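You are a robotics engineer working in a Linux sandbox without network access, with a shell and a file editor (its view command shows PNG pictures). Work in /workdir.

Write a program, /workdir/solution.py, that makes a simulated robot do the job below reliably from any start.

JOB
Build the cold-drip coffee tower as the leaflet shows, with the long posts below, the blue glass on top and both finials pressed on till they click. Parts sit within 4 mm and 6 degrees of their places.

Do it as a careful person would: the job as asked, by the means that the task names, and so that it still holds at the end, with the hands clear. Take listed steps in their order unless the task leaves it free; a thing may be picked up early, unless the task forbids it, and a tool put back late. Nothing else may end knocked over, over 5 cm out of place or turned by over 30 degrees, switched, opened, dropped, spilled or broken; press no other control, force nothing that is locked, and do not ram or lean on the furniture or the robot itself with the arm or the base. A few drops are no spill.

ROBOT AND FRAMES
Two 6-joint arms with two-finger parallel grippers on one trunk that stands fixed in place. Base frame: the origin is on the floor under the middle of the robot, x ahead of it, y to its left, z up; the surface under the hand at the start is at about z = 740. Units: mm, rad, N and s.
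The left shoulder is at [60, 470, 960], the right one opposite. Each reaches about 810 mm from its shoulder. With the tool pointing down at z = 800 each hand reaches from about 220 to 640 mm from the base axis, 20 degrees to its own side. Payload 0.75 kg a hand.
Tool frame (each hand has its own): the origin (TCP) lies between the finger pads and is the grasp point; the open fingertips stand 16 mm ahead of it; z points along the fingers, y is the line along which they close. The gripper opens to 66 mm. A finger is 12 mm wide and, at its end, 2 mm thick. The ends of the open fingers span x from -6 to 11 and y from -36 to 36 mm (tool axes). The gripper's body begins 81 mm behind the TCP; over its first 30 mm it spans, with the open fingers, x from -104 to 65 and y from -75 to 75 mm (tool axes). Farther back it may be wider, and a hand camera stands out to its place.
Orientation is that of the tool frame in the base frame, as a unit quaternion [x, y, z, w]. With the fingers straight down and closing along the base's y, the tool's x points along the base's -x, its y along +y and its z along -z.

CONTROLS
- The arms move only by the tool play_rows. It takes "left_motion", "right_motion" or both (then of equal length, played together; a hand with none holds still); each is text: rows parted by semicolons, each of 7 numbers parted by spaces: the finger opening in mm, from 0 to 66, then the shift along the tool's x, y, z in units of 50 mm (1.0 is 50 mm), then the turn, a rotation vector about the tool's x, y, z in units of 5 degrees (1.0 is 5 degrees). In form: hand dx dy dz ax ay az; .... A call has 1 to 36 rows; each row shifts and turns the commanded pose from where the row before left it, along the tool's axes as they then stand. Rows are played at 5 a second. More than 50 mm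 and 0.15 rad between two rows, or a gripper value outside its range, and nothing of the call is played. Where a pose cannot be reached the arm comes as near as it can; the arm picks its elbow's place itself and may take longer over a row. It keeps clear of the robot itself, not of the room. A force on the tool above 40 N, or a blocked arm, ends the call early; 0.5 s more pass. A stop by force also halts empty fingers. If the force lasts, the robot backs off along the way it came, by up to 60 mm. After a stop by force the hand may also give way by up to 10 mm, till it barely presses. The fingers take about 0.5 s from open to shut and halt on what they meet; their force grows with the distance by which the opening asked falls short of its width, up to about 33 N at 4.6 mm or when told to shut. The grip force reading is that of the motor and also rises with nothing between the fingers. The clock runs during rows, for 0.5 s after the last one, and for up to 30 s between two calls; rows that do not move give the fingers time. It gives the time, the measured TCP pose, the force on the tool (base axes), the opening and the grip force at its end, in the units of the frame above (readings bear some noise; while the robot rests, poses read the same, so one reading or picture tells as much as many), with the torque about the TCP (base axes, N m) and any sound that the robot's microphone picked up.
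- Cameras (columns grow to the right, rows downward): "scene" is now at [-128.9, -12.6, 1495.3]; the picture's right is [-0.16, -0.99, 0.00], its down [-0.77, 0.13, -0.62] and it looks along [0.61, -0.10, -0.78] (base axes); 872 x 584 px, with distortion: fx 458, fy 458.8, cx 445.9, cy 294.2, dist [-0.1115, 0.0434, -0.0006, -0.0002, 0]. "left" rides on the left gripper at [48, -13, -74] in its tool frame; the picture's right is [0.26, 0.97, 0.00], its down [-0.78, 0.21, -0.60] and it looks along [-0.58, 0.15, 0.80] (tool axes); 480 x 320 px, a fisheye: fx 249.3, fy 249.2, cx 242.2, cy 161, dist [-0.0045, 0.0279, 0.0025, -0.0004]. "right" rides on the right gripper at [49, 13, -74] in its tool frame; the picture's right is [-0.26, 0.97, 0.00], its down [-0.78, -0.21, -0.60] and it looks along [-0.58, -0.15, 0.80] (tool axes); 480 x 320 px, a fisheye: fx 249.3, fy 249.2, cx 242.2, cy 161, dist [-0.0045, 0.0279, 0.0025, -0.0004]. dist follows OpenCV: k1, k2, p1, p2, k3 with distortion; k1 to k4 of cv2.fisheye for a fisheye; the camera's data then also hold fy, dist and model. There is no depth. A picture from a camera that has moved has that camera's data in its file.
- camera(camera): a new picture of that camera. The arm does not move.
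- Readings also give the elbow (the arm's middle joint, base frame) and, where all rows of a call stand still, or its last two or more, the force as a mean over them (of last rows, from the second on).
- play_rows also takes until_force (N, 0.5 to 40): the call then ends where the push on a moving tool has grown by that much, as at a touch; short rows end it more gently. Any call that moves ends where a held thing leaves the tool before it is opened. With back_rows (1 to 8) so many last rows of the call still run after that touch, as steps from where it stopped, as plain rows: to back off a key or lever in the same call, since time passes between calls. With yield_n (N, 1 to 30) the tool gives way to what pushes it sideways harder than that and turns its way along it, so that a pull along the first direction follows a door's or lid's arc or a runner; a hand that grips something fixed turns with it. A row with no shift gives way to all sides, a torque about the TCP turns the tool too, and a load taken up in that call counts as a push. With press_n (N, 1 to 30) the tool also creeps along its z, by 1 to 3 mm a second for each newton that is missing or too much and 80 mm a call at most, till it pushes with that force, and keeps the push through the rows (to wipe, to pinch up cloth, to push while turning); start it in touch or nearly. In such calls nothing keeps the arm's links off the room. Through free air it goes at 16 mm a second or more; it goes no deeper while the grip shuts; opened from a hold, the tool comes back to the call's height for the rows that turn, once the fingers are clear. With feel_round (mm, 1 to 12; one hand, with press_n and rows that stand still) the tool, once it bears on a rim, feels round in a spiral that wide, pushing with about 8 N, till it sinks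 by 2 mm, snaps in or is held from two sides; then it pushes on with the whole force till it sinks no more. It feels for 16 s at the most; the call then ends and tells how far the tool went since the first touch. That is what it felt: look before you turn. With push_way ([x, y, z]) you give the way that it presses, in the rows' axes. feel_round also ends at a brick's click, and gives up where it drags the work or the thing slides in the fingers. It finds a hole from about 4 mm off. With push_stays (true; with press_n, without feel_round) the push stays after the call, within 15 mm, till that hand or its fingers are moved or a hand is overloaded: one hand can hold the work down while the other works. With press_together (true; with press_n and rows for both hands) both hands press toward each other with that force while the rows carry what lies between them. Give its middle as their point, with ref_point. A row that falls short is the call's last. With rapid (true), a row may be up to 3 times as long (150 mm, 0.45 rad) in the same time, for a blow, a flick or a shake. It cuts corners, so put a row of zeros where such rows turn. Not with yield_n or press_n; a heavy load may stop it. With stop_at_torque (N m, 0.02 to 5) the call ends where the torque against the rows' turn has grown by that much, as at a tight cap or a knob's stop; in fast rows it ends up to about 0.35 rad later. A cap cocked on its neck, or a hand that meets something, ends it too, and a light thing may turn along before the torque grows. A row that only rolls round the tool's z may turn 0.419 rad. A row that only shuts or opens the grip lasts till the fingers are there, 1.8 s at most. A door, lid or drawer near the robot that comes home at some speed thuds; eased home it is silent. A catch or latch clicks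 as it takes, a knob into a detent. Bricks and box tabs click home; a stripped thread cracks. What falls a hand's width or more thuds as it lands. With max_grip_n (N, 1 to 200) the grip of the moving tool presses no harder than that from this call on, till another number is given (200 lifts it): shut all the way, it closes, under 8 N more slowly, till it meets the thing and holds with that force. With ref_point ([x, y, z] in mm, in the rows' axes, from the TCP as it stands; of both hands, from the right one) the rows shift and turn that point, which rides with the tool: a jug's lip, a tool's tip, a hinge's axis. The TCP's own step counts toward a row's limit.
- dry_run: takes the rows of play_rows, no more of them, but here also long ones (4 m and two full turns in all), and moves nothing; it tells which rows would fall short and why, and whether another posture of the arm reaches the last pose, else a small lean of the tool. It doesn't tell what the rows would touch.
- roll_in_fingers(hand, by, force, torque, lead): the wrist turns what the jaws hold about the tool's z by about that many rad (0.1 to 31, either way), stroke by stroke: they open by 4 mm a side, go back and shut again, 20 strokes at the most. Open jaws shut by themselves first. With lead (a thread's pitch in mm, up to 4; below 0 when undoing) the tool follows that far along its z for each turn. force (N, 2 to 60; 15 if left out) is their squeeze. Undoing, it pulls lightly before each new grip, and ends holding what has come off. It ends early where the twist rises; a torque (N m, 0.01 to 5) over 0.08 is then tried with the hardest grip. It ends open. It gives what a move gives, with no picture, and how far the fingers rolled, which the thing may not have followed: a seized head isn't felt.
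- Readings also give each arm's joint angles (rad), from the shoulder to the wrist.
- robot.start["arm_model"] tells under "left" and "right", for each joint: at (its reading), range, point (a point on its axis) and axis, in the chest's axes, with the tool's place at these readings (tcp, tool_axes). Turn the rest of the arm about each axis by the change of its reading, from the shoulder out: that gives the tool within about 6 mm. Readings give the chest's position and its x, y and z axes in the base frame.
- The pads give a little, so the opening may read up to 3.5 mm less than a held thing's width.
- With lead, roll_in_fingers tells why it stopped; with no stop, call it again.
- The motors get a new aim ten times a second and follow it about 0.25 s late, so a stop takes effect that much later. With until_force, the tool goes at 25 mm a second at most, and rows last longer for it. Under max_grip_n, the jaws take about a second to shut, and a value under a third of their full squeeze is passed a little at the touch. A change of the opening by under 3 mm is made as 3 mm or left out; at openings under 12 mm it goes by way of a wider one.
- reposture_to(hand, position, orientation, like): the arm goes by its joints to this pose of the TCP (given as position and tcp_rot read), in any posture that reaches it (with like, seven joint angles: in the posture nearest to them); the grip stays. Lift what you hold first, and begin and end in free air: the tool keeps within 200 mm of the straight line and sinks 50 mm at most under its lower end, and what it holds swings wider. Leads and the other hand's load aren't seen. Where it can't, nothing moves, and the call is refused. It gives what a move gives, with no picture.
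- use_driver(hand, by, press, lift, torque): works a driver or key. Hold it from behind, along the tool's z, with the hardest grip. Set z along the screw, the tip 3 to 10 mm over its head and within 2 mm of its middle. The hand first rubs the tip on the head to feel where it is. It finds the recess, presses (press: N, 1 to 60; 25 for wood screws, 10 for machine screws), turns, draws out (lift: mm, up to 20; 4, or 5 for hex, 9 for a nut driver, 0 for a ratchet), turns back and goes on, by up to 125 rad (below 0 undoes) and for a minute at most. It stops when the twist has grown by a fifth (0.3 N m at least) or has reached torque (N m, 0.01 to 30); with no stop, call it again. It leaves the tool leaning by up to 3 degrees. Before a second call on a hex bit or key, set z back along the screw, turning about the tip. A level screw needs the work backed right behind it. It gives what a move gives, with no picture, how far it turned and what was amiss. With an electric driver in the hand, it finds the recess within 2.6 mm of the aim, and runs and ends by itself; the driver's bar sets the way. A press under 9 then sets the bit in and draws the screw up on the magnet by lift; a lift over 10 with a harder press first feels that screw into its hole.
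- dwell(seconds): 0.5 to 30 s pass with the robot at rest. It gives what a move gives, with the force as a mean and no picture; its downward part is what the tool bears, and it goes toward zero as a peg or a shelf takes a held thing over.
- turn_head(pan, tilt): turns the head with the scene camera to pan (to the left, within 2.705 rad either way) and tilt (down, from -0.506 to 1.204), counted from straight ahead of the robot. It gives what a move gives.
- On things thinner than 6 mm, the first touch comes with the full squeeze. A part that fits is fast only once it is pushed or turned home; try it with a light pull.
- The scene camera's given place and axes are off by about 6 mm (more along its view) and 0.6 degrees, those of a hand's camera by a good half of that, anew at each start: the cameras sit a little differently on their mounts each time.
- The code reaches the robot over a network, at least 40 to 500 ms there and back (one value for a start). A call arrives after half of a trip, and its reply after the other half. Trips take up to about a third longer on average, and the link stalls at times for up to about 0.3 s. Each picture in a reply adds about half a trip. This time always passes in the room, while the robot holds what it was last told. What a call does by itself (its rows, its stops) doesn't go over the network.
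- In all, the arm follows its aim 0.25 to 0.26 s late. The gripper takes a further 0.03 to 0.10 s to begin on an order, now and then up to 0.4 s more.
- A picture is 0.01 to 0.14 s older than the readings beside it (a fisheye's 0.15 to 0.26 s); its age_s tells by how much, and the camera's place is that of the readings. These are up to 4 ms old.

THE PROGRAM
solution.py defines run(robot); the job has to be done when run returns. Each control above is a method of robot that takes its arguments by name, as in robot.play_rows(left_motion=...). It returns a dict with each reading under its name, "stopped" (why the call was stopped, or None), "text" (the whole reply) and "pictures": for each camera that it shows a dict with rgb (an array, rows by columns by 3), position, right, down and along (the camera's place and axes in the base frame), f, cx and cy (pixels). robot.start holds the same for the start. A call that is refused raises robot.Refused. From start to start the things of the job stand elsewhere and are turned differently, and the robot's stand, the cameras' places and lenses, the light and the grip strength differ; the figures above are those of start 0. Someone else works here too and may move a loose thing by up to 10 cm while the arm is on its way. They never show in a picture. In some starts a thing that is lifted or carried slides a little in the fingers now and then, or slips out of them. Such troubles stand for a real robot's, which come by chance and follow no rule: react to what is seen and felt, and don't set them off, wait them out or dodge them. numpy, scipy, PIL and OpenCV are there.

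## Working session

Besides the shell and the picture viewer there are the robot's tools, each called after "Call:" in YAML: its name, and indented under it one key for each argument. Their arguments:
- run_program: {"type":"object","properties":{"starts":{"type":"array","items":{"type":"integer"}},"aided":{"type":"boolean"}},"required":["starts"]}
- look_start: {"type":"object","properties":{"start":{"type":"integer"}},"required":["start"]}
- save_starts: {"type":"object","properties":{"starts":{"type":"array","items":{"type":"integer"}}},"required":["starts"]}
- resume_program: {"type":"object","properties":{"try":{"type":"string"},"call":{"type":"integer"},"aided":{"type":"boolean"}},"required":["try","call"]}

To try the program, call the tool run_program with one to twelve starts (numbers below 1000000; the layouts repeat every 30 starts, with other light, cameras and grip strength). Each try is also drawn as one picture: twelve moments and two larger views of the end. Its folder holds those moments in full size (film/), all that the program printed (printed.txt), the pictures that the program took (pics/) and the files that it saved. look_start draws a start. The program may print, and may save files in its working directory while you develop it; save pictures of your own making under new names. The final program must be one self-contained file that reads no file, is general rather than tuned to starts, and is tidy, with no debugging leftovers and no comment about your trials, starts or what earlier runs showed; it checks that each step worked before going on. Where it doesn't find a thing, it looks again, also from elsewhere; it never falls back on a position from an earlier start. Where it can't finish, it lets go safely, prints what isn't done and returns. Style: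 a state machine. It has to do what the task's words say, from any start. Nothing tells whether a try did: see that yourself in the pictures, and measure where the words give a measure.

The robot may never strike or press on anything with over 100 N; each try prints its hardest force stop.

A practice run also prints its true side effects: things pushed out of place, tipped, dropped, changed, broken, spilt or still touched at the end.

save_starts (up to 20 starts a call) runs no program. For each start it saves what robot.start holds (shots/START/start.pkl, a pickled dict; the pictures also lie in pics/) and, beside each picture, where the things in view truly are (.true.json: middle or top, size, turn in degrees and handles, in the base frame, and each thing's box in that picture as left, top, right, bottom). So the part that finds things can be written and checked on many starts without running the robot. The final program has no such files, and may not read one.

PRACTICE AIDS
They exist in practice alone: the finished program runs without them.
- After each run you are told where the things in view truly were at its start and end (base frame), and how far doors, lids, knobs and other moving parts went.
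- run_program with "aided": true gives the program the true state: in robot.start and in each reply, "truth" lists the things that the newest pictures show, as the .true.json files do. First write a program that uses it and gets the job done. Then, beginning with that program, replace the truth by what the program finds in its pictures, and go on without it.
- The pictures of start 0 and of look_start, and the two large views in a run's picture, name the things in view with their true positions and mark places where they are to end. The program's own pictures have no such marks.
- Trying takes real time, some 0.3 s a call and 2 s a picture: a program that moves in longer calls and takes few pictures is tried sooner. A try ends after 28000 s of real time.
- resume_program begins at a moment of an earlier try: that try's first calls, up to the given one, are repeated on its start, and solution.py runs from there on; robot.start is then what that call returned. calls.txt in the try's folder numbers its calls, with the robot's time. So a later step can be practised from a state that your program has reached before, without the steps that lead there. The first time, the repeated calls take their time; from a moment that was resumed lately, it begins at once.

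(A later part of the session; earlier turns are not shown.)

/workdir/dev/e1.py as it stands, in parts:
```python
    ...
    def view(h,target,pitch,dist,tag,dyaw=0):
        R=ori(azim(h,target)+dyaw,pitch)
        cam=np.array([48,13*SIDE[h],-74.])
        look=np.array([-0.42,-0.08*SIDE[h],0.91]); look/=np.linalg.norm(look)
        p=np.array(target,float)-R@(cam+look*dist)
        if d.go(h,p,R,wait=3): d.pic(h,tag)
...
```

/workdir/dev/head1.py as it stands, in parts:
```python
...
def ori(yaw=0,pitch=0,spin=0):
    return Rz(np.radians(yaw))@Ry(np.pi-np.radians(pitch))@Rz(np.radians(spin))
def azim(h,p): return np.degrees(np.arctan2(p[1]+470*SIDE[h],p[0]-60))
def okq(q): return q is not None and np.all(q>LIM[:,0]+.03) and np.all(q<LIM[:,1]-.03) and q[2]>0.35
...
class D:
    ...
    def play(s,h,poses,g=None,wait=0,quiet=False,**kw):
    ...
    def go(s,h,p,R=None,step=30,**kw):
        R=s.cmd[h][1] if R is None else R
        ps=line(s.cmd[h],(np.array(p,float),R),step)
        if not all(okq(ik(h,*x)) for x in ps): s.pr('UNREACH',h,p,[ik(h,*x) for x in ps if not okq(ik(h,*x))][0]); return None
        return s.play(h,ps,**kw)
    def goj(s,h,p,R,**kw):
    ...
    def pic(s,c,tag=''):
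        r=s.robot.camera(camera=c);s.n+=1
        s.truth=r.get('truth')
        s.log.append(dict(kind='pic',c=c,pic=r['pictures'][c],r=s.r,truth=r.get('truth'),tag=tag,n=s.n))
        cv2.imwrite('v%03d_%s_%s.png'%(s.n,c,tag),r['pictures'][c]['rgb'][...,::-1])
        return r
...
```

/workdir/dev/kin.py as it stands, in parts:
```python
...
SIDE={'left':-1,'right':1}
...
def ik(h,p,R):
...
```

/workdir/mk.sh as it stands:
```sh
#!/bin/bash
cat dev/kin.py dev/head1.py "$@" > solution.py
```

View /workdir/pics/a.png

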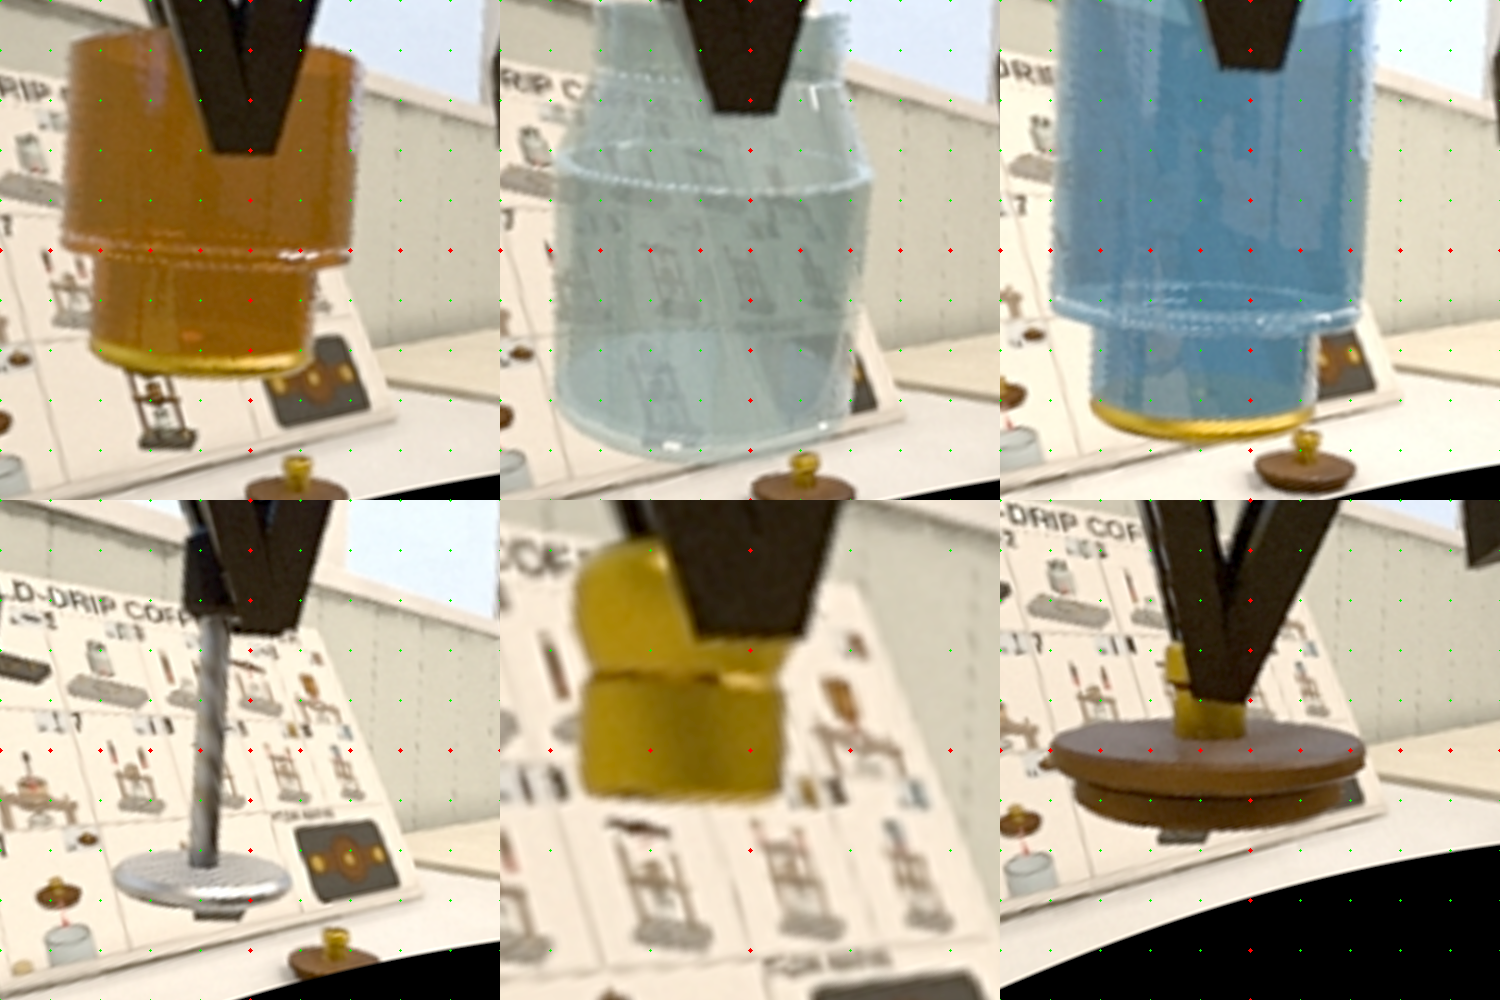

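View /workdir/pics/b.png

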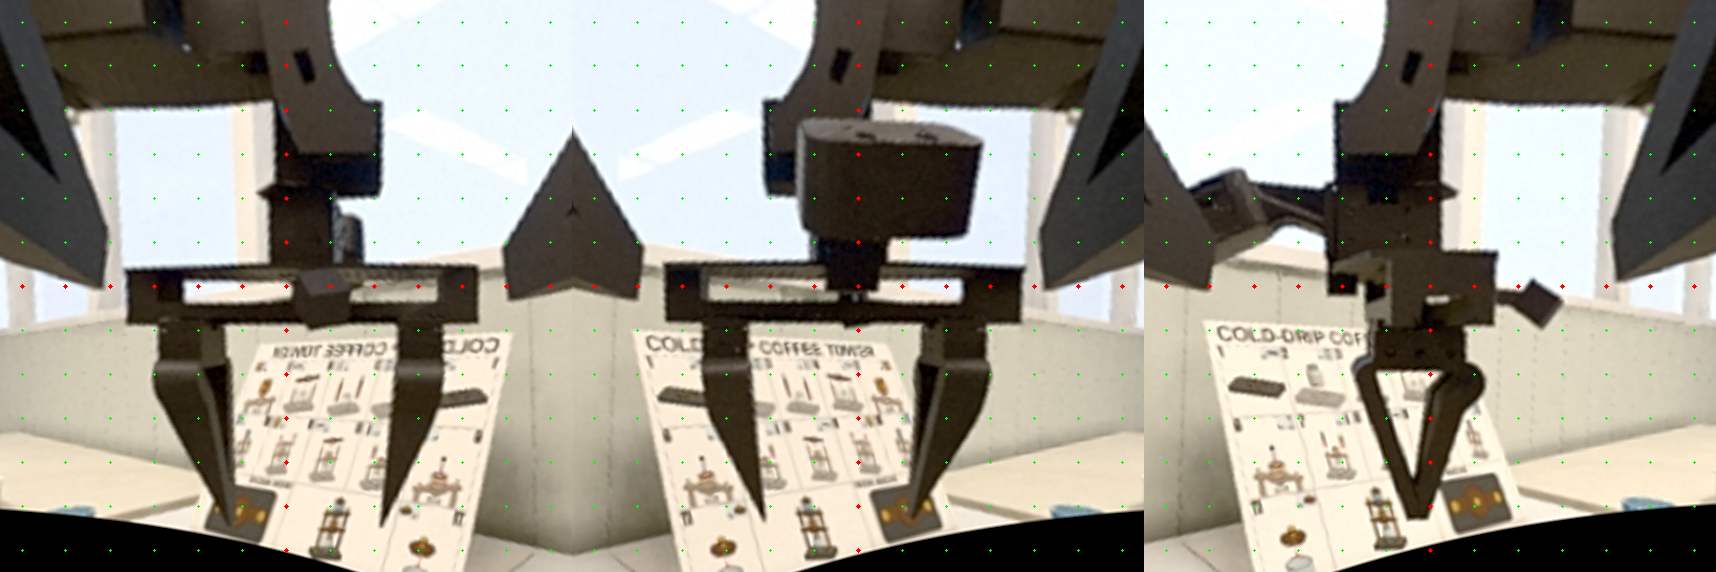

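```bash
cd /workdir; mkdir -p src; cat > src/10_math.py <<'E'
import cv2
import numpy as np
from scipy.spatial import ConvexHull
from scipy.spatial.transform import Rotation

# ---------------------------------------------------------------- frames

UP = np.array([0.0, 0.0, 1.0])
TABLE = 740.0


def unit(v):
    return v / np.maximum(np.linalg.norm(v, axis=-1, keepdims=True), 1e-12)


def length(v):
    return float(np.linalg.norm(v))


def wrap(angle):
    return (angle + np.pi) % (2 * np.pi) - np.pi


def turn(vector):
    """Rotation matrix of a rotation vector."""
    return cv2.Rodrigues(np.asarray(vector, float))[0]


def turn_vector(matrix):
    return Rotation.from_matrix(matrix).as_rotvec()


def about_y(angle):
    c, s = np.cos(angle), np.sin(angle)
    return np.array([[c, 0, s], [0, 1, 0], [-s, 0, c]])


def about_z(angle):
    c, s = np.cos(angle), np.sin(angle)
    return np.array([[c, -s, 0], [s, c, 0], [0, 0, 1]])


class Pose:
    """A rigid placement: position p and rotation matrix R."""

    def __init__(self, p=(0, 0, 0), R=None):
        self.p = np.array(p, float)
        self.R = np.eye(3) if R is None else np.array(R, float)

    def __mul__(self, other):
        return Pose(self.R @ other.p + self.p, self.R @ other.R)

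    def inverse(self):
        return Pose(-self.R.T @ self.p, self.R.T)

    def out(self, points):
        """Points given in this frame, in the outer frame."""
        return np.asarray(points, float) @ self.R.T + self.p

    def into(self, points):
        """Points given in the outer frame, in this frame."""
        return (np.asarray(points, float) - self.p) @ self.R

    def shifted(self, shift):
        return Pose(self.p + shift, self.R)

    def nudged(self, twist):
        """Shifted by twist[:3] and turned about its own origin by twist[3:], in the outer axes."""
        return Pose(self.p + twist[:3], turn(twist[3:]) @ self.R)

    def twist_to(self, other):
        return np.r_[other.p - self.p, turn_vector(other.R @ self.R.T)]

    @property
    def yaw(self):
        return float(np.arctan2(self.R[1, 0], self.R[0, 0]))

    @property
    def lean(self):
        return float(np.arccos(np.clip(self.R[2, 2], -1, 1)))

E
cat > src/20_shapes.py <<'E'

# ---------------------------------------------------------------- shapes

TOP, IRON, BRASS, WALNUT, BEECH, AMBER, BLUE, CLEAR, BLACK, STEEL, OTHER, UNSEEN = range(12)


class Shape:
    """A part as turned profiles and convex blocks, with the lines that can show as its outline.

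    A profile is (x, y, [(radius, height, stuff of the band up to the next point), ...]);
    a block is (corner points, stuff).
    """

    def __init__(self, profiles=(), blocks=(), spacing=2.0):
        self.bands = np.array([(x, y, a[0], a[1], b[0], b[1] + 0.01 * (a[1] == b[1]), a[2])
                               for x, y, points in profiles
                               for a, b in zip(points, points[1:])]).reshape(-1, 7)
        self.blocks = []
        points, tangents = [], []
        for x, y, profile in profiles:
            for r, z, _ in profile:
                if r > 0:
                    a = np.linspace(0, 2 * np.pi, max(24, int(2 * np.pi * r / spacing)), endpoint=False)
                    points.append(np.c_[x + r * np.cos(a), y + r * np.sin(a), z + 0 * a])
                    tangents.append(np.c_[-np.sin(a), np.cos(a), 0 * a] * (a[1] * r))
        for corners, stuff in blocks:
            hull = ConvexHull(np.array(corners, float))
            self.blocks.append((np.unique(hull.equations.round(6), axis=0), stuff))
            for i, j in zip(*np.nonzero(hull.neighbors > np.arange(len(hull.simplices))[:, None])):
                if hull.equations[i, :3] @ hull.equations[hull.neighbors[i, j], :3] < 0.9995:
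                    a, b = hull.points[np.delete(hull.simplices[i], j)]
                    count = max(1, int(length(b - a) / spacing))
                    points.append(a + (b - a) * (np.arange(count)[:, None] + 0.5) / count)
                    tangents.append(np.tile((b - a) / count, (count, 1)))
        self.points, self.tangents = np.vstack(points), np.vstack(tangents)
        self.low, self.high = self.points.min(0), self.points.max(0)
        self.middle = (self.low + self.high) / 2
        self.reach = float(np.linalg.norm(self.points - self.middle, axis=1).max()) + 1
        self.spacing = spacing

    def cast(self, origin, rays):
        """Distance to the first hit of each unit ray, and the stuff there."""
        depth, stuff = np.full(len(rays), np.inf), np.full(len(rays), OTHER)
        to_middle = self.middle - origin
        near = np.flatnonzero(to_middle @ to_middle - np.maximum(rays @ to_middle, 0) ** 2 < self.reach ** 2)
        if not len(near):
            return depth, stuff
        d = rays[near]
        hits, stuffs = [], []
        with np.errstate(all="ignore"):
            if len(self.bands):
                x, y, r0, z0, r1, z1, kind = self.bands.T
                slope = (r1 - r0) / (z1 - z0)
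                ox, oy, radius = origin[0] - x, origin[1] - y, r0 + slope * (origin[2] - z0)
                a = (d[:, :2] ** 2).sum(1)[:, None] - (d[:, 2:] * slope) ** 2
                b = d[:, :1] * ox + d[:, 1:2] * oy - d[:, 2:] * slope * radius
                root = np.sqrt(b * b - a * (ox * ox + oy * oy - radius * radius))
                for t in ((-b - root) / a, (-b + root) / a):
                    z = origin[2] + t * d[:, 2:]
                    hits.append(np.where((t > 0) & ((z - z0) * (z - z1) <= 0), t, np.inf))
                    stuffs.append(kind)
            for planes, kind in self.blocks:
                rate = d @ planes[:, :3].T
                t = -(planes[:, :3] @ origin + planes[:, 3]) / rate
                enter = np.where(rate < 0, t, -np.inf).max(1)
                leave = np.where(rate >= 0, t, np.inf).min(1)
                hits.append(np.where((enter < leave) & (enter > 0), enter, np.inf)[:, None])
                stuffs.append([kind])
        hits = np.hstack(hits)
        depth[near] = hits.min(1)
        stuff[near] = np.where(np.isfinite(depth[near]), np.concatenate(stuffs)[hits.argmin(1)], OTHER)
        return depth, stuff

    def outline(self, eye):
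        """Points where, seen from the eye, the part ends or one stuff meets another.

        Gives the points, their tangents (as long as the piece of line that each stands for),
        the outward directions across the line of sight, and the stuff inside.
        """
        points, tangents = [self.points], [self.tangents]
        for x, y, r0, z0, r1, z1, _ in self.bands:
            slope, away = (r1 - r0) / (z1 - z0), np.hypot(eye[0] - x, eye[1] - y)
            cosine = (r0 + slope * (eye[2] - z0)) / max(away, 1e-6)
            if abs(cosine) < 1 and abs(z1 - z0) > 1:
                count = max(1, int(np.hypot(r1 - r0, z1 - z0) / self.spacing))
                for side in (-1, 1):
                    a = np.arctan2(eye[1] - y, eye[0] - x) + side * np.arccos(cosine)
                    line = np.array([(r1 - r0) * np.cos(a), (r1 - r0) * np.sin(a), z1 - z0]) / count
                    start = np.array([x + r0 * np.cos(a), y + r0 * np.sin(a), z0])
                    points.append(start + line * (np.arange(count)[:, None] + 0.5))
                    tangents.append(np.tile(line, (count, 1)))
        points, tangents = np.vstack(points), np.vstack(tangents)
        sight = points - eye
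        far = np.linalg.norm(sight, axis=1)
        across = unit(np.cross(tangents, sight))
        depth, stuff = self.cast(eye, unit(np.vstack([sight - 0.04 * across, sight + 0.04 * across])))
        depth, stuff = depth.reshape(2, -1), stuff.reshape(2, -1)
        flip = depth[1] < depth[0]
        inside = np.where(flip, stuff[1], stuff[0])
        keep = ((stuff[0] != stuff[1]) & (stuff != UNSEEN).all(0)
                & (np.abs(depth.min(0) - far) < 2.5) & (depth.max(0) > far - 0.5))
        across[flip] *= -1
        return points[keep], tangents[keep], across[keep], inside[keep]


def slab(half_x, half_y, z0, z1, corner=0.0, x=0.0):
    """Corner points of a plate with rounded corners."""
    arc = np.linspace(0, np.pi / 2, 6 if corner else 1)
    return [(x + sx * (half_x - corner + corner * np.cos(a)), sy * (half_y - corner + corner * np.sin(a)), z)
            for sx in (-1, 1) for sy in (-1, 1) for a in arc for z in (z0, z1)]

E
cat > src/25_parts.py <<'E'

SPAN = 68.0          # from the tower's axis to a post's
PLATE = 22.0         # top of the base plate
BRIDGE = 12.0        # thickness of a bridge
TENON = 26.0         # length of a post's tenon
FOOT = 21.0          # length of a glass's foot, which hangs through the bridge
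RACK = 10.0          # top of the peg board
PEGS = (-75.0, -25.0, 25.0, 75.0)


def post(height):
    shoulder = height - TENON
    return Shape([(0, 0, [(0, 0, BRASS), (10.3, 0, BRASS), (10.3, 16, BRASS), (10, 16, WALNUT), (10, shoulder, WALNUT),
                          (5, shoulder, BEECH), (5, height - 1.5, BEECH), (3.5, height, BEECH), (0, height, BEECH)])])


def glass(radius, height, stuff):
    return Shape([(0, 0, [(0, 0, BRASS), (20.5, 0, BRASS), (22, 1.5, BRASS), (22, 3, stuff), (22, FOOT, stuff),
                          (radius, FOOT, stuff), (radius, height, stuff), (radius - 3, height, stuff),
                          (radius - 3, FOOT + 3, stuff), (0, FOOT + 3, stuff)])])


def pin(x, z, height, stuff):
    return x, 0, [(5, z, stuff), (5, z + height - 1.5, stuff), (3.5, z + height, stuff), (0, z + height, stuff)]


def finger(side):
    tip = [(x, side * y, 16) for x in (-4, 8) for y in (0, 2)]
    waist = [(-18, 0, -30), (27, 0, -30), (-18, side * 18, -30), (27, side * 18, -30)]
    root = [(x, side * y, z) for x, z in ((-23, -25), (30, -25), (-28, -50), (36, -42), (36, -56), (-24, -80), (28, -80))
            for y in (-1, 28)]
    return Shape(blocks=[(tip + waist, BLACK), (root, UNSEEN)], spacing=1.5)


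SHAPES = {
    "base": Shape([pin(-SPAN, PLATE, 16, BRASS), pin(SPAN, PLATE, 16, BRASS),
                   (0, 0, [(36, PLATE, BRASS), (36, PLATE + 3, BRASS), (35, PLATE + 4, BRASS), (33.5, PLATE + 4, BRASS),
                           (32.5, PLATE + 3, BRASS), (32.5, PLATE, BRASS)])],
                  [(slab(95, 55, 2, PLATE, 14), IRON)], spacing=2.5),
    "board": Shape([pin(x, RACK, 14, BEECH) for x in PEGS], [(slab(100, 30, 0, RACK), BEECH)], spacing=4),
    "long post": post(135),
    "short post": post(95),
    "bridge": Shape([(0, 0, [(24.5, 0, WALNUT), (36.5, 0, WALNUT), (36.5, BRIDGE, WALNUT), (24.5, BRIDGE, WALNUT),
                             (24.5, 0, WALNUT)])],
                    [(slab(26, 14, 0, BRIDGE, x=x), WALNUT) for x in (-57, 57)], spacing=2.5),
    "carafe": Shape([(0, 0, [(0, 0, CLEAR), (29, 0, CLEAR), (30.5, 2, CLEAR), (30.5, 50, CLEAR), (24.5, 65, CLEAR),
                             (25.5, 76, CLEAR), (0, 76, CLEAR)])], spacing=2.5),
    "amber glass": glass(28.5, 58, AMBER),
    "blue glass": glass(30.5, 80, BLUE),
    "filter": Shape([(0, 0, [(0, 0, STEEL), (17.5, 0, STEEL), (17.5, 3, STEEL), (2.5, 3, STEEL), (2.5, 52, BLACK),
                             (6.5, 52, BLACK), (6.5, 67, BLACK), (5.5, 68, BLACK), (0, 68, BLACK)])], spacing=1.5),
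    "finial": Shape([(0, 0, [(0, 0, BRASS), (10, 0, BRASS), (10, 11, BRASS), (9.3, 12, BRASS), (11, 17, BRASS),
                             (11, 21, BRASS), (8.5, 24, BRASS), (0, 24, BRASS)])], spacing=1.5),
    "lid": Shape([(0, 0, [(0, 0, WALNUT), (26.3, 0, WALNUT), (26.3, 7, WALNUT), (30, 7, WALNUT), (30, 12, WALNUT),
                          (6.5, 12, BRASS), (6.5, 22, BRASS), (9, 22, BRASS), (9, 28.5, BRASS), (7.5, 30, BRASS),
                          (0, 30, BRASS)])]),
}
FINGERS = {side: finger(side) for side in (-1, 1)}

E
cat > src/30_view.py <<'E'

# ---------------------------------------------------------------- pictures

def colour_features(rgb):
    """Brightness and two hue ratios, as logarithms, of colours given relative to the table's white."""
    r, g, b = np.moveaxis(np.log(np.maximum(rgb, 0) + 0.04), -1, 0)
    return np.stack([(r + g + b) / 3, r - g, g - b], -1)


def stuff_odds(rgb):
    """For each colour the probability of each stuff."""
    features = colour_features(rgb).astype(np.float32)
    odds = np.zeros(features.shape[:-1] + (OTHER + 1,), np.float32)
    for stuff, weight, mean, whiten in PALETTE:
        z = (features - mean) @ whiten
        odds[..., stuff] += weight * (1 + (z * z).sum(-1) / 8) ** -5.5
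    odds[..., OTHER] += 0.02
    return odds / odds.sum(-1, keepdims=True)


class View:
    """One picture with its lens and the pose that the robot gave for it."""

    def __init__(self, picture):
        self.rgb = np.asarray(picture["rgb"], np.float32)
        self.size = np.array(self.rgb.shape[1::-1])
        self.focal = np.array([picture["f"], picture.get("fy", picture["f"])])
        self.centre = np.array([picture["cx"], picture["cy"]])
        self.dist = np.r_[picture.get("dist", []), np.zeros(5)]
        self.fisheye = picture.get("model") == "fisheye"
        u, _, v = np.linalg.svd(np.array([picture["right"], picture["down"], picture["along"]], float).T)
        self.given = Pose(picture["position"], u @ v)
        self.pose = self.given
        self.white = None
        self.odds = None

    def pixels(self, points):
        """Where points of the base frame show; far outside the picture if they lie behind the lens."""
        x, y, z = np.moveaxis(self.pose.into(points), -1, 0)
        k = self.dist
        if self.fisheye:
            radius = np.maximum(np.hypot(x, y), 1e-9)
            angle = np.minimum(np.arctan2(radius, z), 1.5)
            a2 = angle * angle
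            scale = angle * (1 + a2 * (k[0] + a2 * (k[1] + a2 * (k[2] + a2 * k[3])))) / radius
            x, y = x * scale, y * scale
        else:
            z = np.maximum(z, 1e-3)
            x, y = np.clip(x / z, -3, 3), np.clip(y / z, -3, 3)
            r2 = x * x + y * y
            scale = 1 + r2 * (k[0] + r2 * (k[1] + r2 * k[4]))
            x, y = (x * scale + 2 * k[2] * x * y + k[3] * (r2 + 2 * x * x),
                    y * scale + k[2] * (r2 + 2 * y * y) + 2 * k[3] * x * y)
        return np.stack([x, y], -1) * self.focal + self.centre

    def shows(self, pixels, margin=3):
        return ((pixels >= margin) & (pixels <= self.size - 1 - margin)).all(-1)

    def sample(self, image, pixels):
        flat = pixels.reshape(-1, 2).astype(np.float32)
        padded = np.resize(flat, (len(flat) // 512 + 1, 512, 2))
        values = cv2.remap(image, padded, None, cv2.INTER_LINEAR, borderMode=cv2.BORDER_REPLICATE)
        return values.reshape(-1, *image.shape[2:])[:len(flat)].reshape(pixels.shape[:-1] + image.shape[2:])

    def balance(self, fallback):
        """Takes the table's colour as white, and works out what stuff each pixel may show."""
        grid = np.stack(np.meshgrid(np.arange(240, 720, 12.0), np.arange(-500, 400, 12.0), [TABLE]), -1).reshape(-1, 3)
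        pixels = self.pixels(grid)
        colours = self.sample(self.rgb, pixels[self.shows(pixels)]) if self.shows(pixels).any() else np.zeros((0, 3))
        bright = colours.min(1)
        self.white = fallback
        if len(colours) > 100 and np.percentile(bright, 80) > 110:
            level = np.percentile(bright, 80)
            self.white = np.median(colours[(bright > 0.88 * level) & (bright < 1.08 * level)], 0)
        self.odds = stuff_odds(self.rgb / self.white)

    def chance(self, pixels, stuff):
        """Probability of the given stuff at the given pixels."""
        x, y = np.moveaxis(np.clip(np.rint(pixels), 0, self.size - 1).astype(int), -1, 0)
        return self.odds[y, x, stuff]


def cast_all(bodies, eye, rays):
    """First hit of each ray among (shape, pose) pairs: depth, stuff and the body's number."""
    depth, stuff, owner = np.full(len(rays), np.inf), np.full(len(rays), OTHER), np.full(len(rays), -1)
    for number, (shape, pose) in enumerate(bodies):
        d, s = shape.cast(pose.into(eye), rays @ pose.R)
        nearer = d < depth
        depth[nearer], stuff[nearer], owner[nearer] = d[nearer], s[nearer], number
    return depth, stuff, owner


class Outlines:
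    """The outline points that the bodies should show in a view, about one in every three pixels."""

    def __init__(self, view, bodies, wanted=None, step=3.0):
        eye, found = view.pose.p, []
        for number in range(len(bodies)) if wanted is None else wanted:
            shape, pose = bodies[number]
            middle = pose.out(shape.middle)
            spread = view.focal[0] * shape.reach / max(length(middle - eye) - shape.reach, 1)
            if not view.shows(view.pixels(middle), -2 * spread):
                continue
            points, tangents, across, inside = shape.outline(pose.into(eye))
            world = pose.out(points)
            pixels = view.pixels(world)
            pieces = np.linalg.norm(view.pixels(world + tangents @ pose.R.T) - pixels, axis=1)
            marks = np.floor(np.cumsum(np.minimum(pieces, step)) / step)
            keep = (np.diff(marks, prepend=0) > 0) & view.shows(pixels, 4)
            found.append((np.full(keep.sum(), number), points[keep], world[keep], (tangents @ pose.R.T)[keep],
                          (across @ pose.R.T)[keep], inside[keep]))
        empty = (np.zeros(0, int), *np.zeros((4, 0, 3)), np.zeros(0, int))
        owner, local, world, tangents, across, inside = (np.concatenate(c) for c in zip(empty, *found))
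        sight = world - eye
        far = np.linalg.norm(sight, axis=1)
        pixel = (far / view.focal[0])[:, None] * across
        rays = np.vstack([sight + k * pixel for k in (-1.2, -0.2, 0.2, 1.5, 4.0)])
        depth, stuff, hit = (a.reshape(5, -1) for a in cast_all(bodies, eye, unit(rays)))
        keep = ((hit[1] == owner) & (stuff[0] == inside) & (stuff[1] == inside) & (stuff[2] != inside)
                & (stuff[3] != inside) & (stuff[2] == stuff[3]) & (depth[2] > far - 4)
                & ~((stuff[4] == UNSEEN) | ((stuff[4] == BLACK) & (depth[4] < far - 4))))
        self.owner, self.local, self.world = owner[keep], local[keep], world[keep]
        self.inside, self.outside = inside[keep], stuff[3][keep]
        self.grounded = (np.minimum(depth[2] - far, (self.drop(world) * far / np.maximum(-sight[:, 2], 1))) < 4)[keep]
        self.pixels = view.pixels(self.world)
        along = unit(view.pixels(self.world + 0.1 * unit(tangents[keep])) - self.pixels)
        normal = along[:, ::-1] * (1, -1)
        outward = view.pixels(self.world + 0.1 * across[keep]) - self.pixels
        self.normal = normal * np.sign((normal * outward).sum(1))[:, None]

    @staticmethod
    def drop(points):
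        return points[:, 2] - TABLE

    def match(self, view, shift=(0.0, 0.0)):
        """How well the colours on both sides of each point agree with the model, from 0 to 1."""
        pixels = self.pixels + np.asarray(shift)[..., None, :]
        inner = view.chance(pixels - 1.6 * self.normal, self.inside)
        outer = view.chance(pixels + 2.2 * self.normal, self.inside)
        return np.sqrt(inner) * (1 - outer)

    def search(self, view, reach):
        """Looks along each point's normal for its edge: the offset in pixels and a quality from 0 to 1."""
        reach = np.broadcast_to(reach, len(self.owner))
        steps = np.arange(-2 * int(reach.max(initial=1) + 4), 2 * int(reach.max(initial=1) + 4) + 1) / 2
        line = self.pixels[:, None] + steps[:, None] * self.normal[:, None]
        side = self.normal[:, None, ::-1] * (1, -1)
        colour = sum(view.sample(view.rgb, line + k * side) for k in (-1, 0, 1)) / (3 * view.white)
        own = view.chance(line, self.inside[:, None])
        slope = np.linalg.norm(colour[:, 9:-5] - colour[:, 5:-9], axis=2)
        inner = np.maximum(own[:, 2:-12], own[:, 4:-10])
        outer = np.minimum(own[:, 10:-4], own[:, 12:-2])
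        peak = (slope >= np.roll(slope, 1, 1)) & (slope > np.roll(slope, -1, 1))
        quality = peak * np.tanh(slope / 0.12) ** 2 * np.sqrt(inner) * (1 - 0.85 * outer)
        offsets = steps[7:-7]
        best = (quality * np.exp(-0.5 * (offsets / reach[:, None]) ** 2) * (np.abs(offsets) <= reach[:, None])).argmax(1)
        rows = np.arange(len(best))
        left, top, right = (slope[rows, np.clip(best + k, 0, len(offsets) - 1)] for k in (-2, 0, 2))
        fine = np.clip(0.5 * (left - right) / np.minimum(left - 2 * top + right, -1e-6), -0.5, 0.5)
        return offsets[best] + fine, quality[rows, best] * (np.abs(offsets[best]) <= reach)

    def gradient(self, view):
        """Pixels that each point moves along its normal for a millimetre along each base axis."""
        moved = view.pixels(self.world[:, None] + 0.05 * np.eye(3)) - self.pixels[:, None]
        return (moved * self.normal[:, None]).sum(2) / 0.05

E
cat > src/28_palette.py <<'E'

def _p(stuff,rgb,s):
    rgb=np.array(rgb)/225.; r,g,b=np.log(rgb+.04); return (stuff,0.01/np.prod(s),np.array([(r+g+b)/3,r-g,g-b],np.float32),np.diag(1/np.array(s)).astype(np.float32))
PALETTE=[_p(TOP,(210,210,210),(.15,.02,.03)),_p(IRON,(65,68,76),(.3,.04,.06)),_p(BRASS,(150,115,22),(.3,.06,.3)),_p(WALNUT,(80,46,26),(.35,.09,.15)),
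 _p(BEECH,(165,120,68),(.25,.06,.12)),_p(AMBER,(135,77,28),(.2,.1,.25)),_p(BLUE,(85,130,175),(.2,.15,.1)),_p(CLEAR,(165,190,195),(.12,.05,.04)),_p(BLACK,(28,26,22),(.3,.06,.1)),_p(STEEL,(130,130,135),(.3,.03,.04))]
E
cat > dev/lib.py <<'E'
import glob,pickle,json,os,sys
_src=''.join(open(f).read() for f in sorted(glob.glob('/workdir/src/*.py')))
exec(compile(_src,'src','exec'))
np.set_printoptions(precision=2,suppress=True,linewidth=200)
NAMES={'iron tower base':'base','long post':'long post','short post':'short post','wooden bridge':'bridge','small carafe':'carafe','amber brewing glass':'amber glass','stemmed filter':'filter','blue water glass':'blue glass','wooden lid':'lid','brass finial':'finial','peg board':'board'}
def truth_bodies(T):
    out=[]
    for t in T:
        if t['name'] in NAMES:
            k=NAMES[t['name']]; out.append((k,Pose([*t['centre'][:2],t['centre'][2]-t['size'][2]/2 if t['foot_top_z'][0] not in(740,750) else t['foot_top_z'][0]],about_z(np.radians(t['yaw'])))))
    return out
def start_truth(s):
    s%=30;T=[]
    for c in('scene','left','right'):
        for t in json.load(open(f'/workdir/shots/{s}/pics/000_{c}.true.json'))['things']:
            if not any(u['name']==t['name'] and u['centre']==t['centre'] for u in T): T.append(t)
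    return T
def overlay(view,o,res=None,sc=2,rot=False,q=None):
    im=cv2.resize(np.clip(view.rgb[...,::-1],0,255).astype(np.uint8),None,fx=sc,fy=sc,interpolation=cv2.INTER_CUBIC)
    for i,p in enumerate(o.pixels):
        c=(0,255,0) if res is None or (abs(res[i])<1 and (q is None or q[i]>.2)) else (0,0,255)
        cv2.circle(im,tuple(np.rint(((p+.5)*sc-.5)*4).astype(int)),3,c,-1,cv2.LINE_AA,2)
    return im[::-1,::-1].copy() if rot else im
def grid(ims,cols,path='/workdir/pics/a.png'):
    ims=list(ims)
    h=max(i.shape[0] for i in ims);w=max(i.shape[1] for i in ims)
    ims=[cv2.copyMakeBorder(i,0,h-i.shape[0],0,w-i.shape[1],0) for i in ims]
    while len(ims)%cols: ims.append(ims[0]*0)
    cv2.imwrite(path,np.vstack([np.hstack(ims[i:i+cols]) for i in range(0,len(ims),cols)]))
def rpose(r,h): return Pose(r[h+'_position'],Rotation.from_quat(r[h+'_tcp_rot']).as_matrix())
def finger_bodies(tool,w): return [(FINGERS[s],tool*Pose([0,s*w/2,0])) for s in(-1,1)]
def fitcam(v,bodies,mount=None,w=66,coarse=30,sig=(8,.06),extra=[]):
    """camera-only fit against fixed bodies"""
    def B(): return bodies+(finger_bodies(v.pose*mount.inverse(),w) if mount else [])+extra
    n=range(len(bodies)); p0=v.pose
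    if coarse:
        o=Outlines(v,B(),n,step=6)
        g=np.stack(np.meshgrid(*[np.arange(-coarse,coarse+1,2.)]*2),-1).reshape(-1,2)
        sc=o.match(v,g).mean(1) if len(o.owner) else np.zeros(len(g))
        sc=cv2.GaussianBlur(sc.reshape(coarse+1,-1),(0,0),1).ravel()
        s=g[sc.argmax()]/v.focal
        v.pose=Pose(v.pose.p,v.pose.R@turn([s[1],-s[0],0]))
    for reach in (10,8,6,4,3,2,2):
        o=Outlines(v,B(),n); r,q=o.search(v,reach); g=o.gradient(v)
        J=-np.c_[g,np.cross(o.world-v.pose.p,g)]
        P=np.diag([sig[0]**-2.]*3+[sig[1]**-2.]*3); x0=v.pose.twist_to(p0); x=np.zeros(6)
        for it in range(5):
            wt=q/(1+((r-J@x)/(reach*.3))**2)/(reach*.3)**2*.3
            H=J.T@(J*wt[:,None])+P; x=np.linalg.solve(H,J.T@(wt*r)+P@x0)
        v.pose=v.pose.nudged(x)
    o=Outlines(v,B(),n); r,q=o.search(v,2.5)
    return o,r,q,np.linalg.inv(H)
E
cat > dev/t1.py <<'E'
from lib import *
import time
bodies=[(SHAPES[k],p) for k,p in truth_bodies(start_truth(0))]
ims=[]
for run,ns in (('006',(4,8,15,17)),('008',(4,8,12,22,34,48,53))):
  for e in pickle.load(open(f'../runs/{run}_start0/log.pkl','rb'))['log']:
    if e['kind']=='pic' and e['n'] in ns:
        t=time.time();v=View(e['pic']); v.balance(np.array([220,215,200.])); h=e['c']
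        o,r,q,C=fitcam(v,bodies,rpose(e['r'],h).inverse()*v.given)
        tw=v.given.twist_to(v.pose)
        print(run,e['n'],h,v.white,len(r),'%.2f %.2f'%(q.mean(),np.median(abs(r[q>.2]))),tw[:3],np.degrees(tw[3:]),'%.2fs'%(time.time()-t))
        ims.append(overlay(v,o,r,1.3,True,q))
grid(ims[:9],3)
E
cd dev; python3 t1.py
```

```text
006 4 left [237.03 224.25 208.25] 422 0.73 0.39 [ 6.73  2.72 -3.59] [2.23 0.83 1.93] 0.42s
006 8 left [246.82 231.58 211.82] 582 0.69 0.45 [ 7.38 -0.95 -4.33] [ 0.85 -0.91  2.36] 0.44s
006 15 left [235.96 221.47 200.84] 578 0.63 0.41 [11.13 -5.    2.07] [-1.46 -1.67  1.97] 0.47s
006 17 left [246.09 231.03 211.  ] 496 0.66 0.43 [ 8.38 -3.26 -4.09] [ 1.29 -0.19  3.37] 0.49s
008 4 right [232.69 224.99 206.97] 273 0.75 0.45 [-9.07 -4.3  -1.76] [-1.   -4.27  3.39] 0.35s
008 8 right [229.13 221.38 203.2 ] 355 0.62 0.54 [-5.92 -5.16 -3.94] [-1.92 -2.56  3.57] 0.43s
008 12 right [230.52 223.56 206.28] 307 0.61 0.53 [18.54 -3.8  11.34] [-0.16  7.52  1.17] 0.43s
008 22 right [240.6  234.85 219.23] 546 0.74 0.48 [ 1.2  -3.09  3.57] [-2.35 -0.67  3.69] 0.49s
008 34 right [249.66 242.62 224.48] 244 0.59 0.67 [-1.88 -1.31  7.05] [-2.25  0.57  3.47] 0.57s
008 48 right [236.69 230.03 212.21] 121 0.71 0.37 [-7.44  4.25 -1.17] [-2.52 -1.53  1.76] 0.19s
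008 53 left [254.53 246.38 225.12] 602 0.63 0.43 [ 1.12 -5.48 -3.93] [0.54 1.57 1.39] 0.51s
```

View /workdir/pics/a.png

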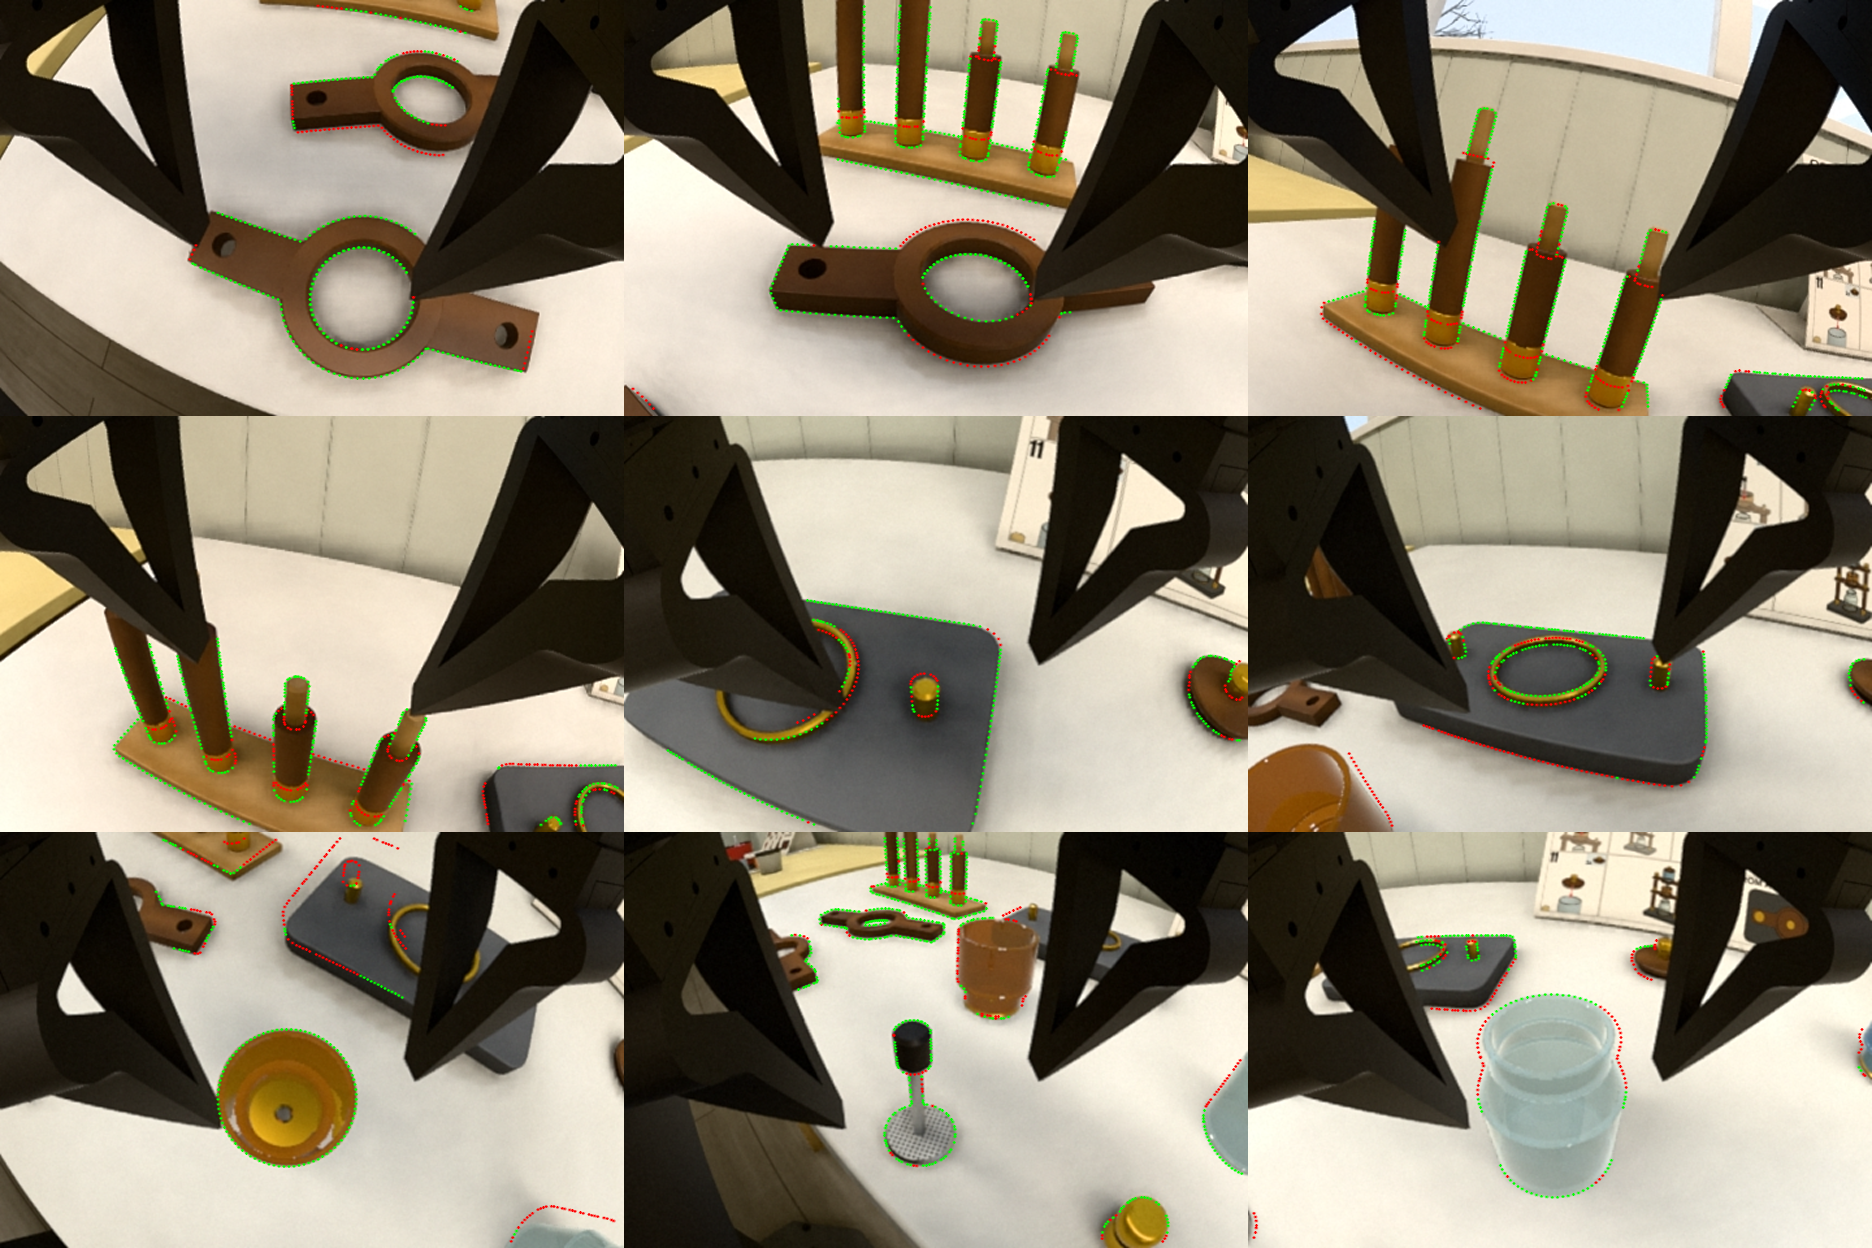

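```bash
cd /workdir; cat > dev/e3.py <<'E'
def main(d,robot):
    rng=np.random.default_rng(int(robot.start['left_position'][0]*10))
    park={'left':[230,520,1020],'right':[230,-520,1020]}
    for h in SIDE: d.goj(h,park[h],ori())
    d.play('left',[],wait=3,g=66)
    d.pic('scene'); T=[t for t in d.truth if abs(t['centre'][1])<600]
    leaf=[t for t in T if 'leaflet' in t['name']]; lx=leaf[0]['centre'][0]-100 if leaf else 600
    T=[t for t in T if 'leaflet' not in t['name']]
    posts=np.array([t['centre'][:2] for t in T if 'post' in t['name']])
    for h in SIDE:
        n=0;views=[]
        while len(views)<26:
            t=T[rng.integers(len(T))]; c=np.array(t['centre'])
            R=ori(azim(h,c)+rng.uniform(-50,50),rng.uniform(-10,55),rng.uniform(-10,10))
            look=np.array([-0.42,-0.08*SIDE[h],0.91]); look/=np.linalg.norm(look)
            p=c-R@(np.array([48,13*SIDE[h],-74.])+look*rng.uniform(130,300))
            q=ik(h,p,R)
            if not okq(q) or abs(q[4])<0.3 or abs(q[3])>1.3 or p[0]<250 or p[0]>lx-40: continue
            if p[2]<(910 if np.linalg.norm(posts-p[:2],axis=1).min()<170 else 842): continue
            views.append((azim(h,p),p,R))
        views.sort(key=lambda v:v[0])
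        for i,(_,p,R) in enumerate(views):
            c=d.cmd[h]
            d.goj(h,[*c[0][:2],max(c[0][2],950)],c[1],quiet=True) or d.go(h,c[0]+[-10,0,60])
            if not d.goj(h,[*p[:2],max(p[2],950)],R,quiet=True): continue
            d.goj(h,p,R,wait=4,g=66 if i%5 else 20); d.pic(h,'cal')
        d.go(h,d.cmd[h][0]+[-10,0,90]); d.goj(h,park[h],ori(),g=66)
    d.play('left',[],wait=3)
    d.pic('scene')
E
./mk.sh dev/e3.py
```

```text
(no output)
```

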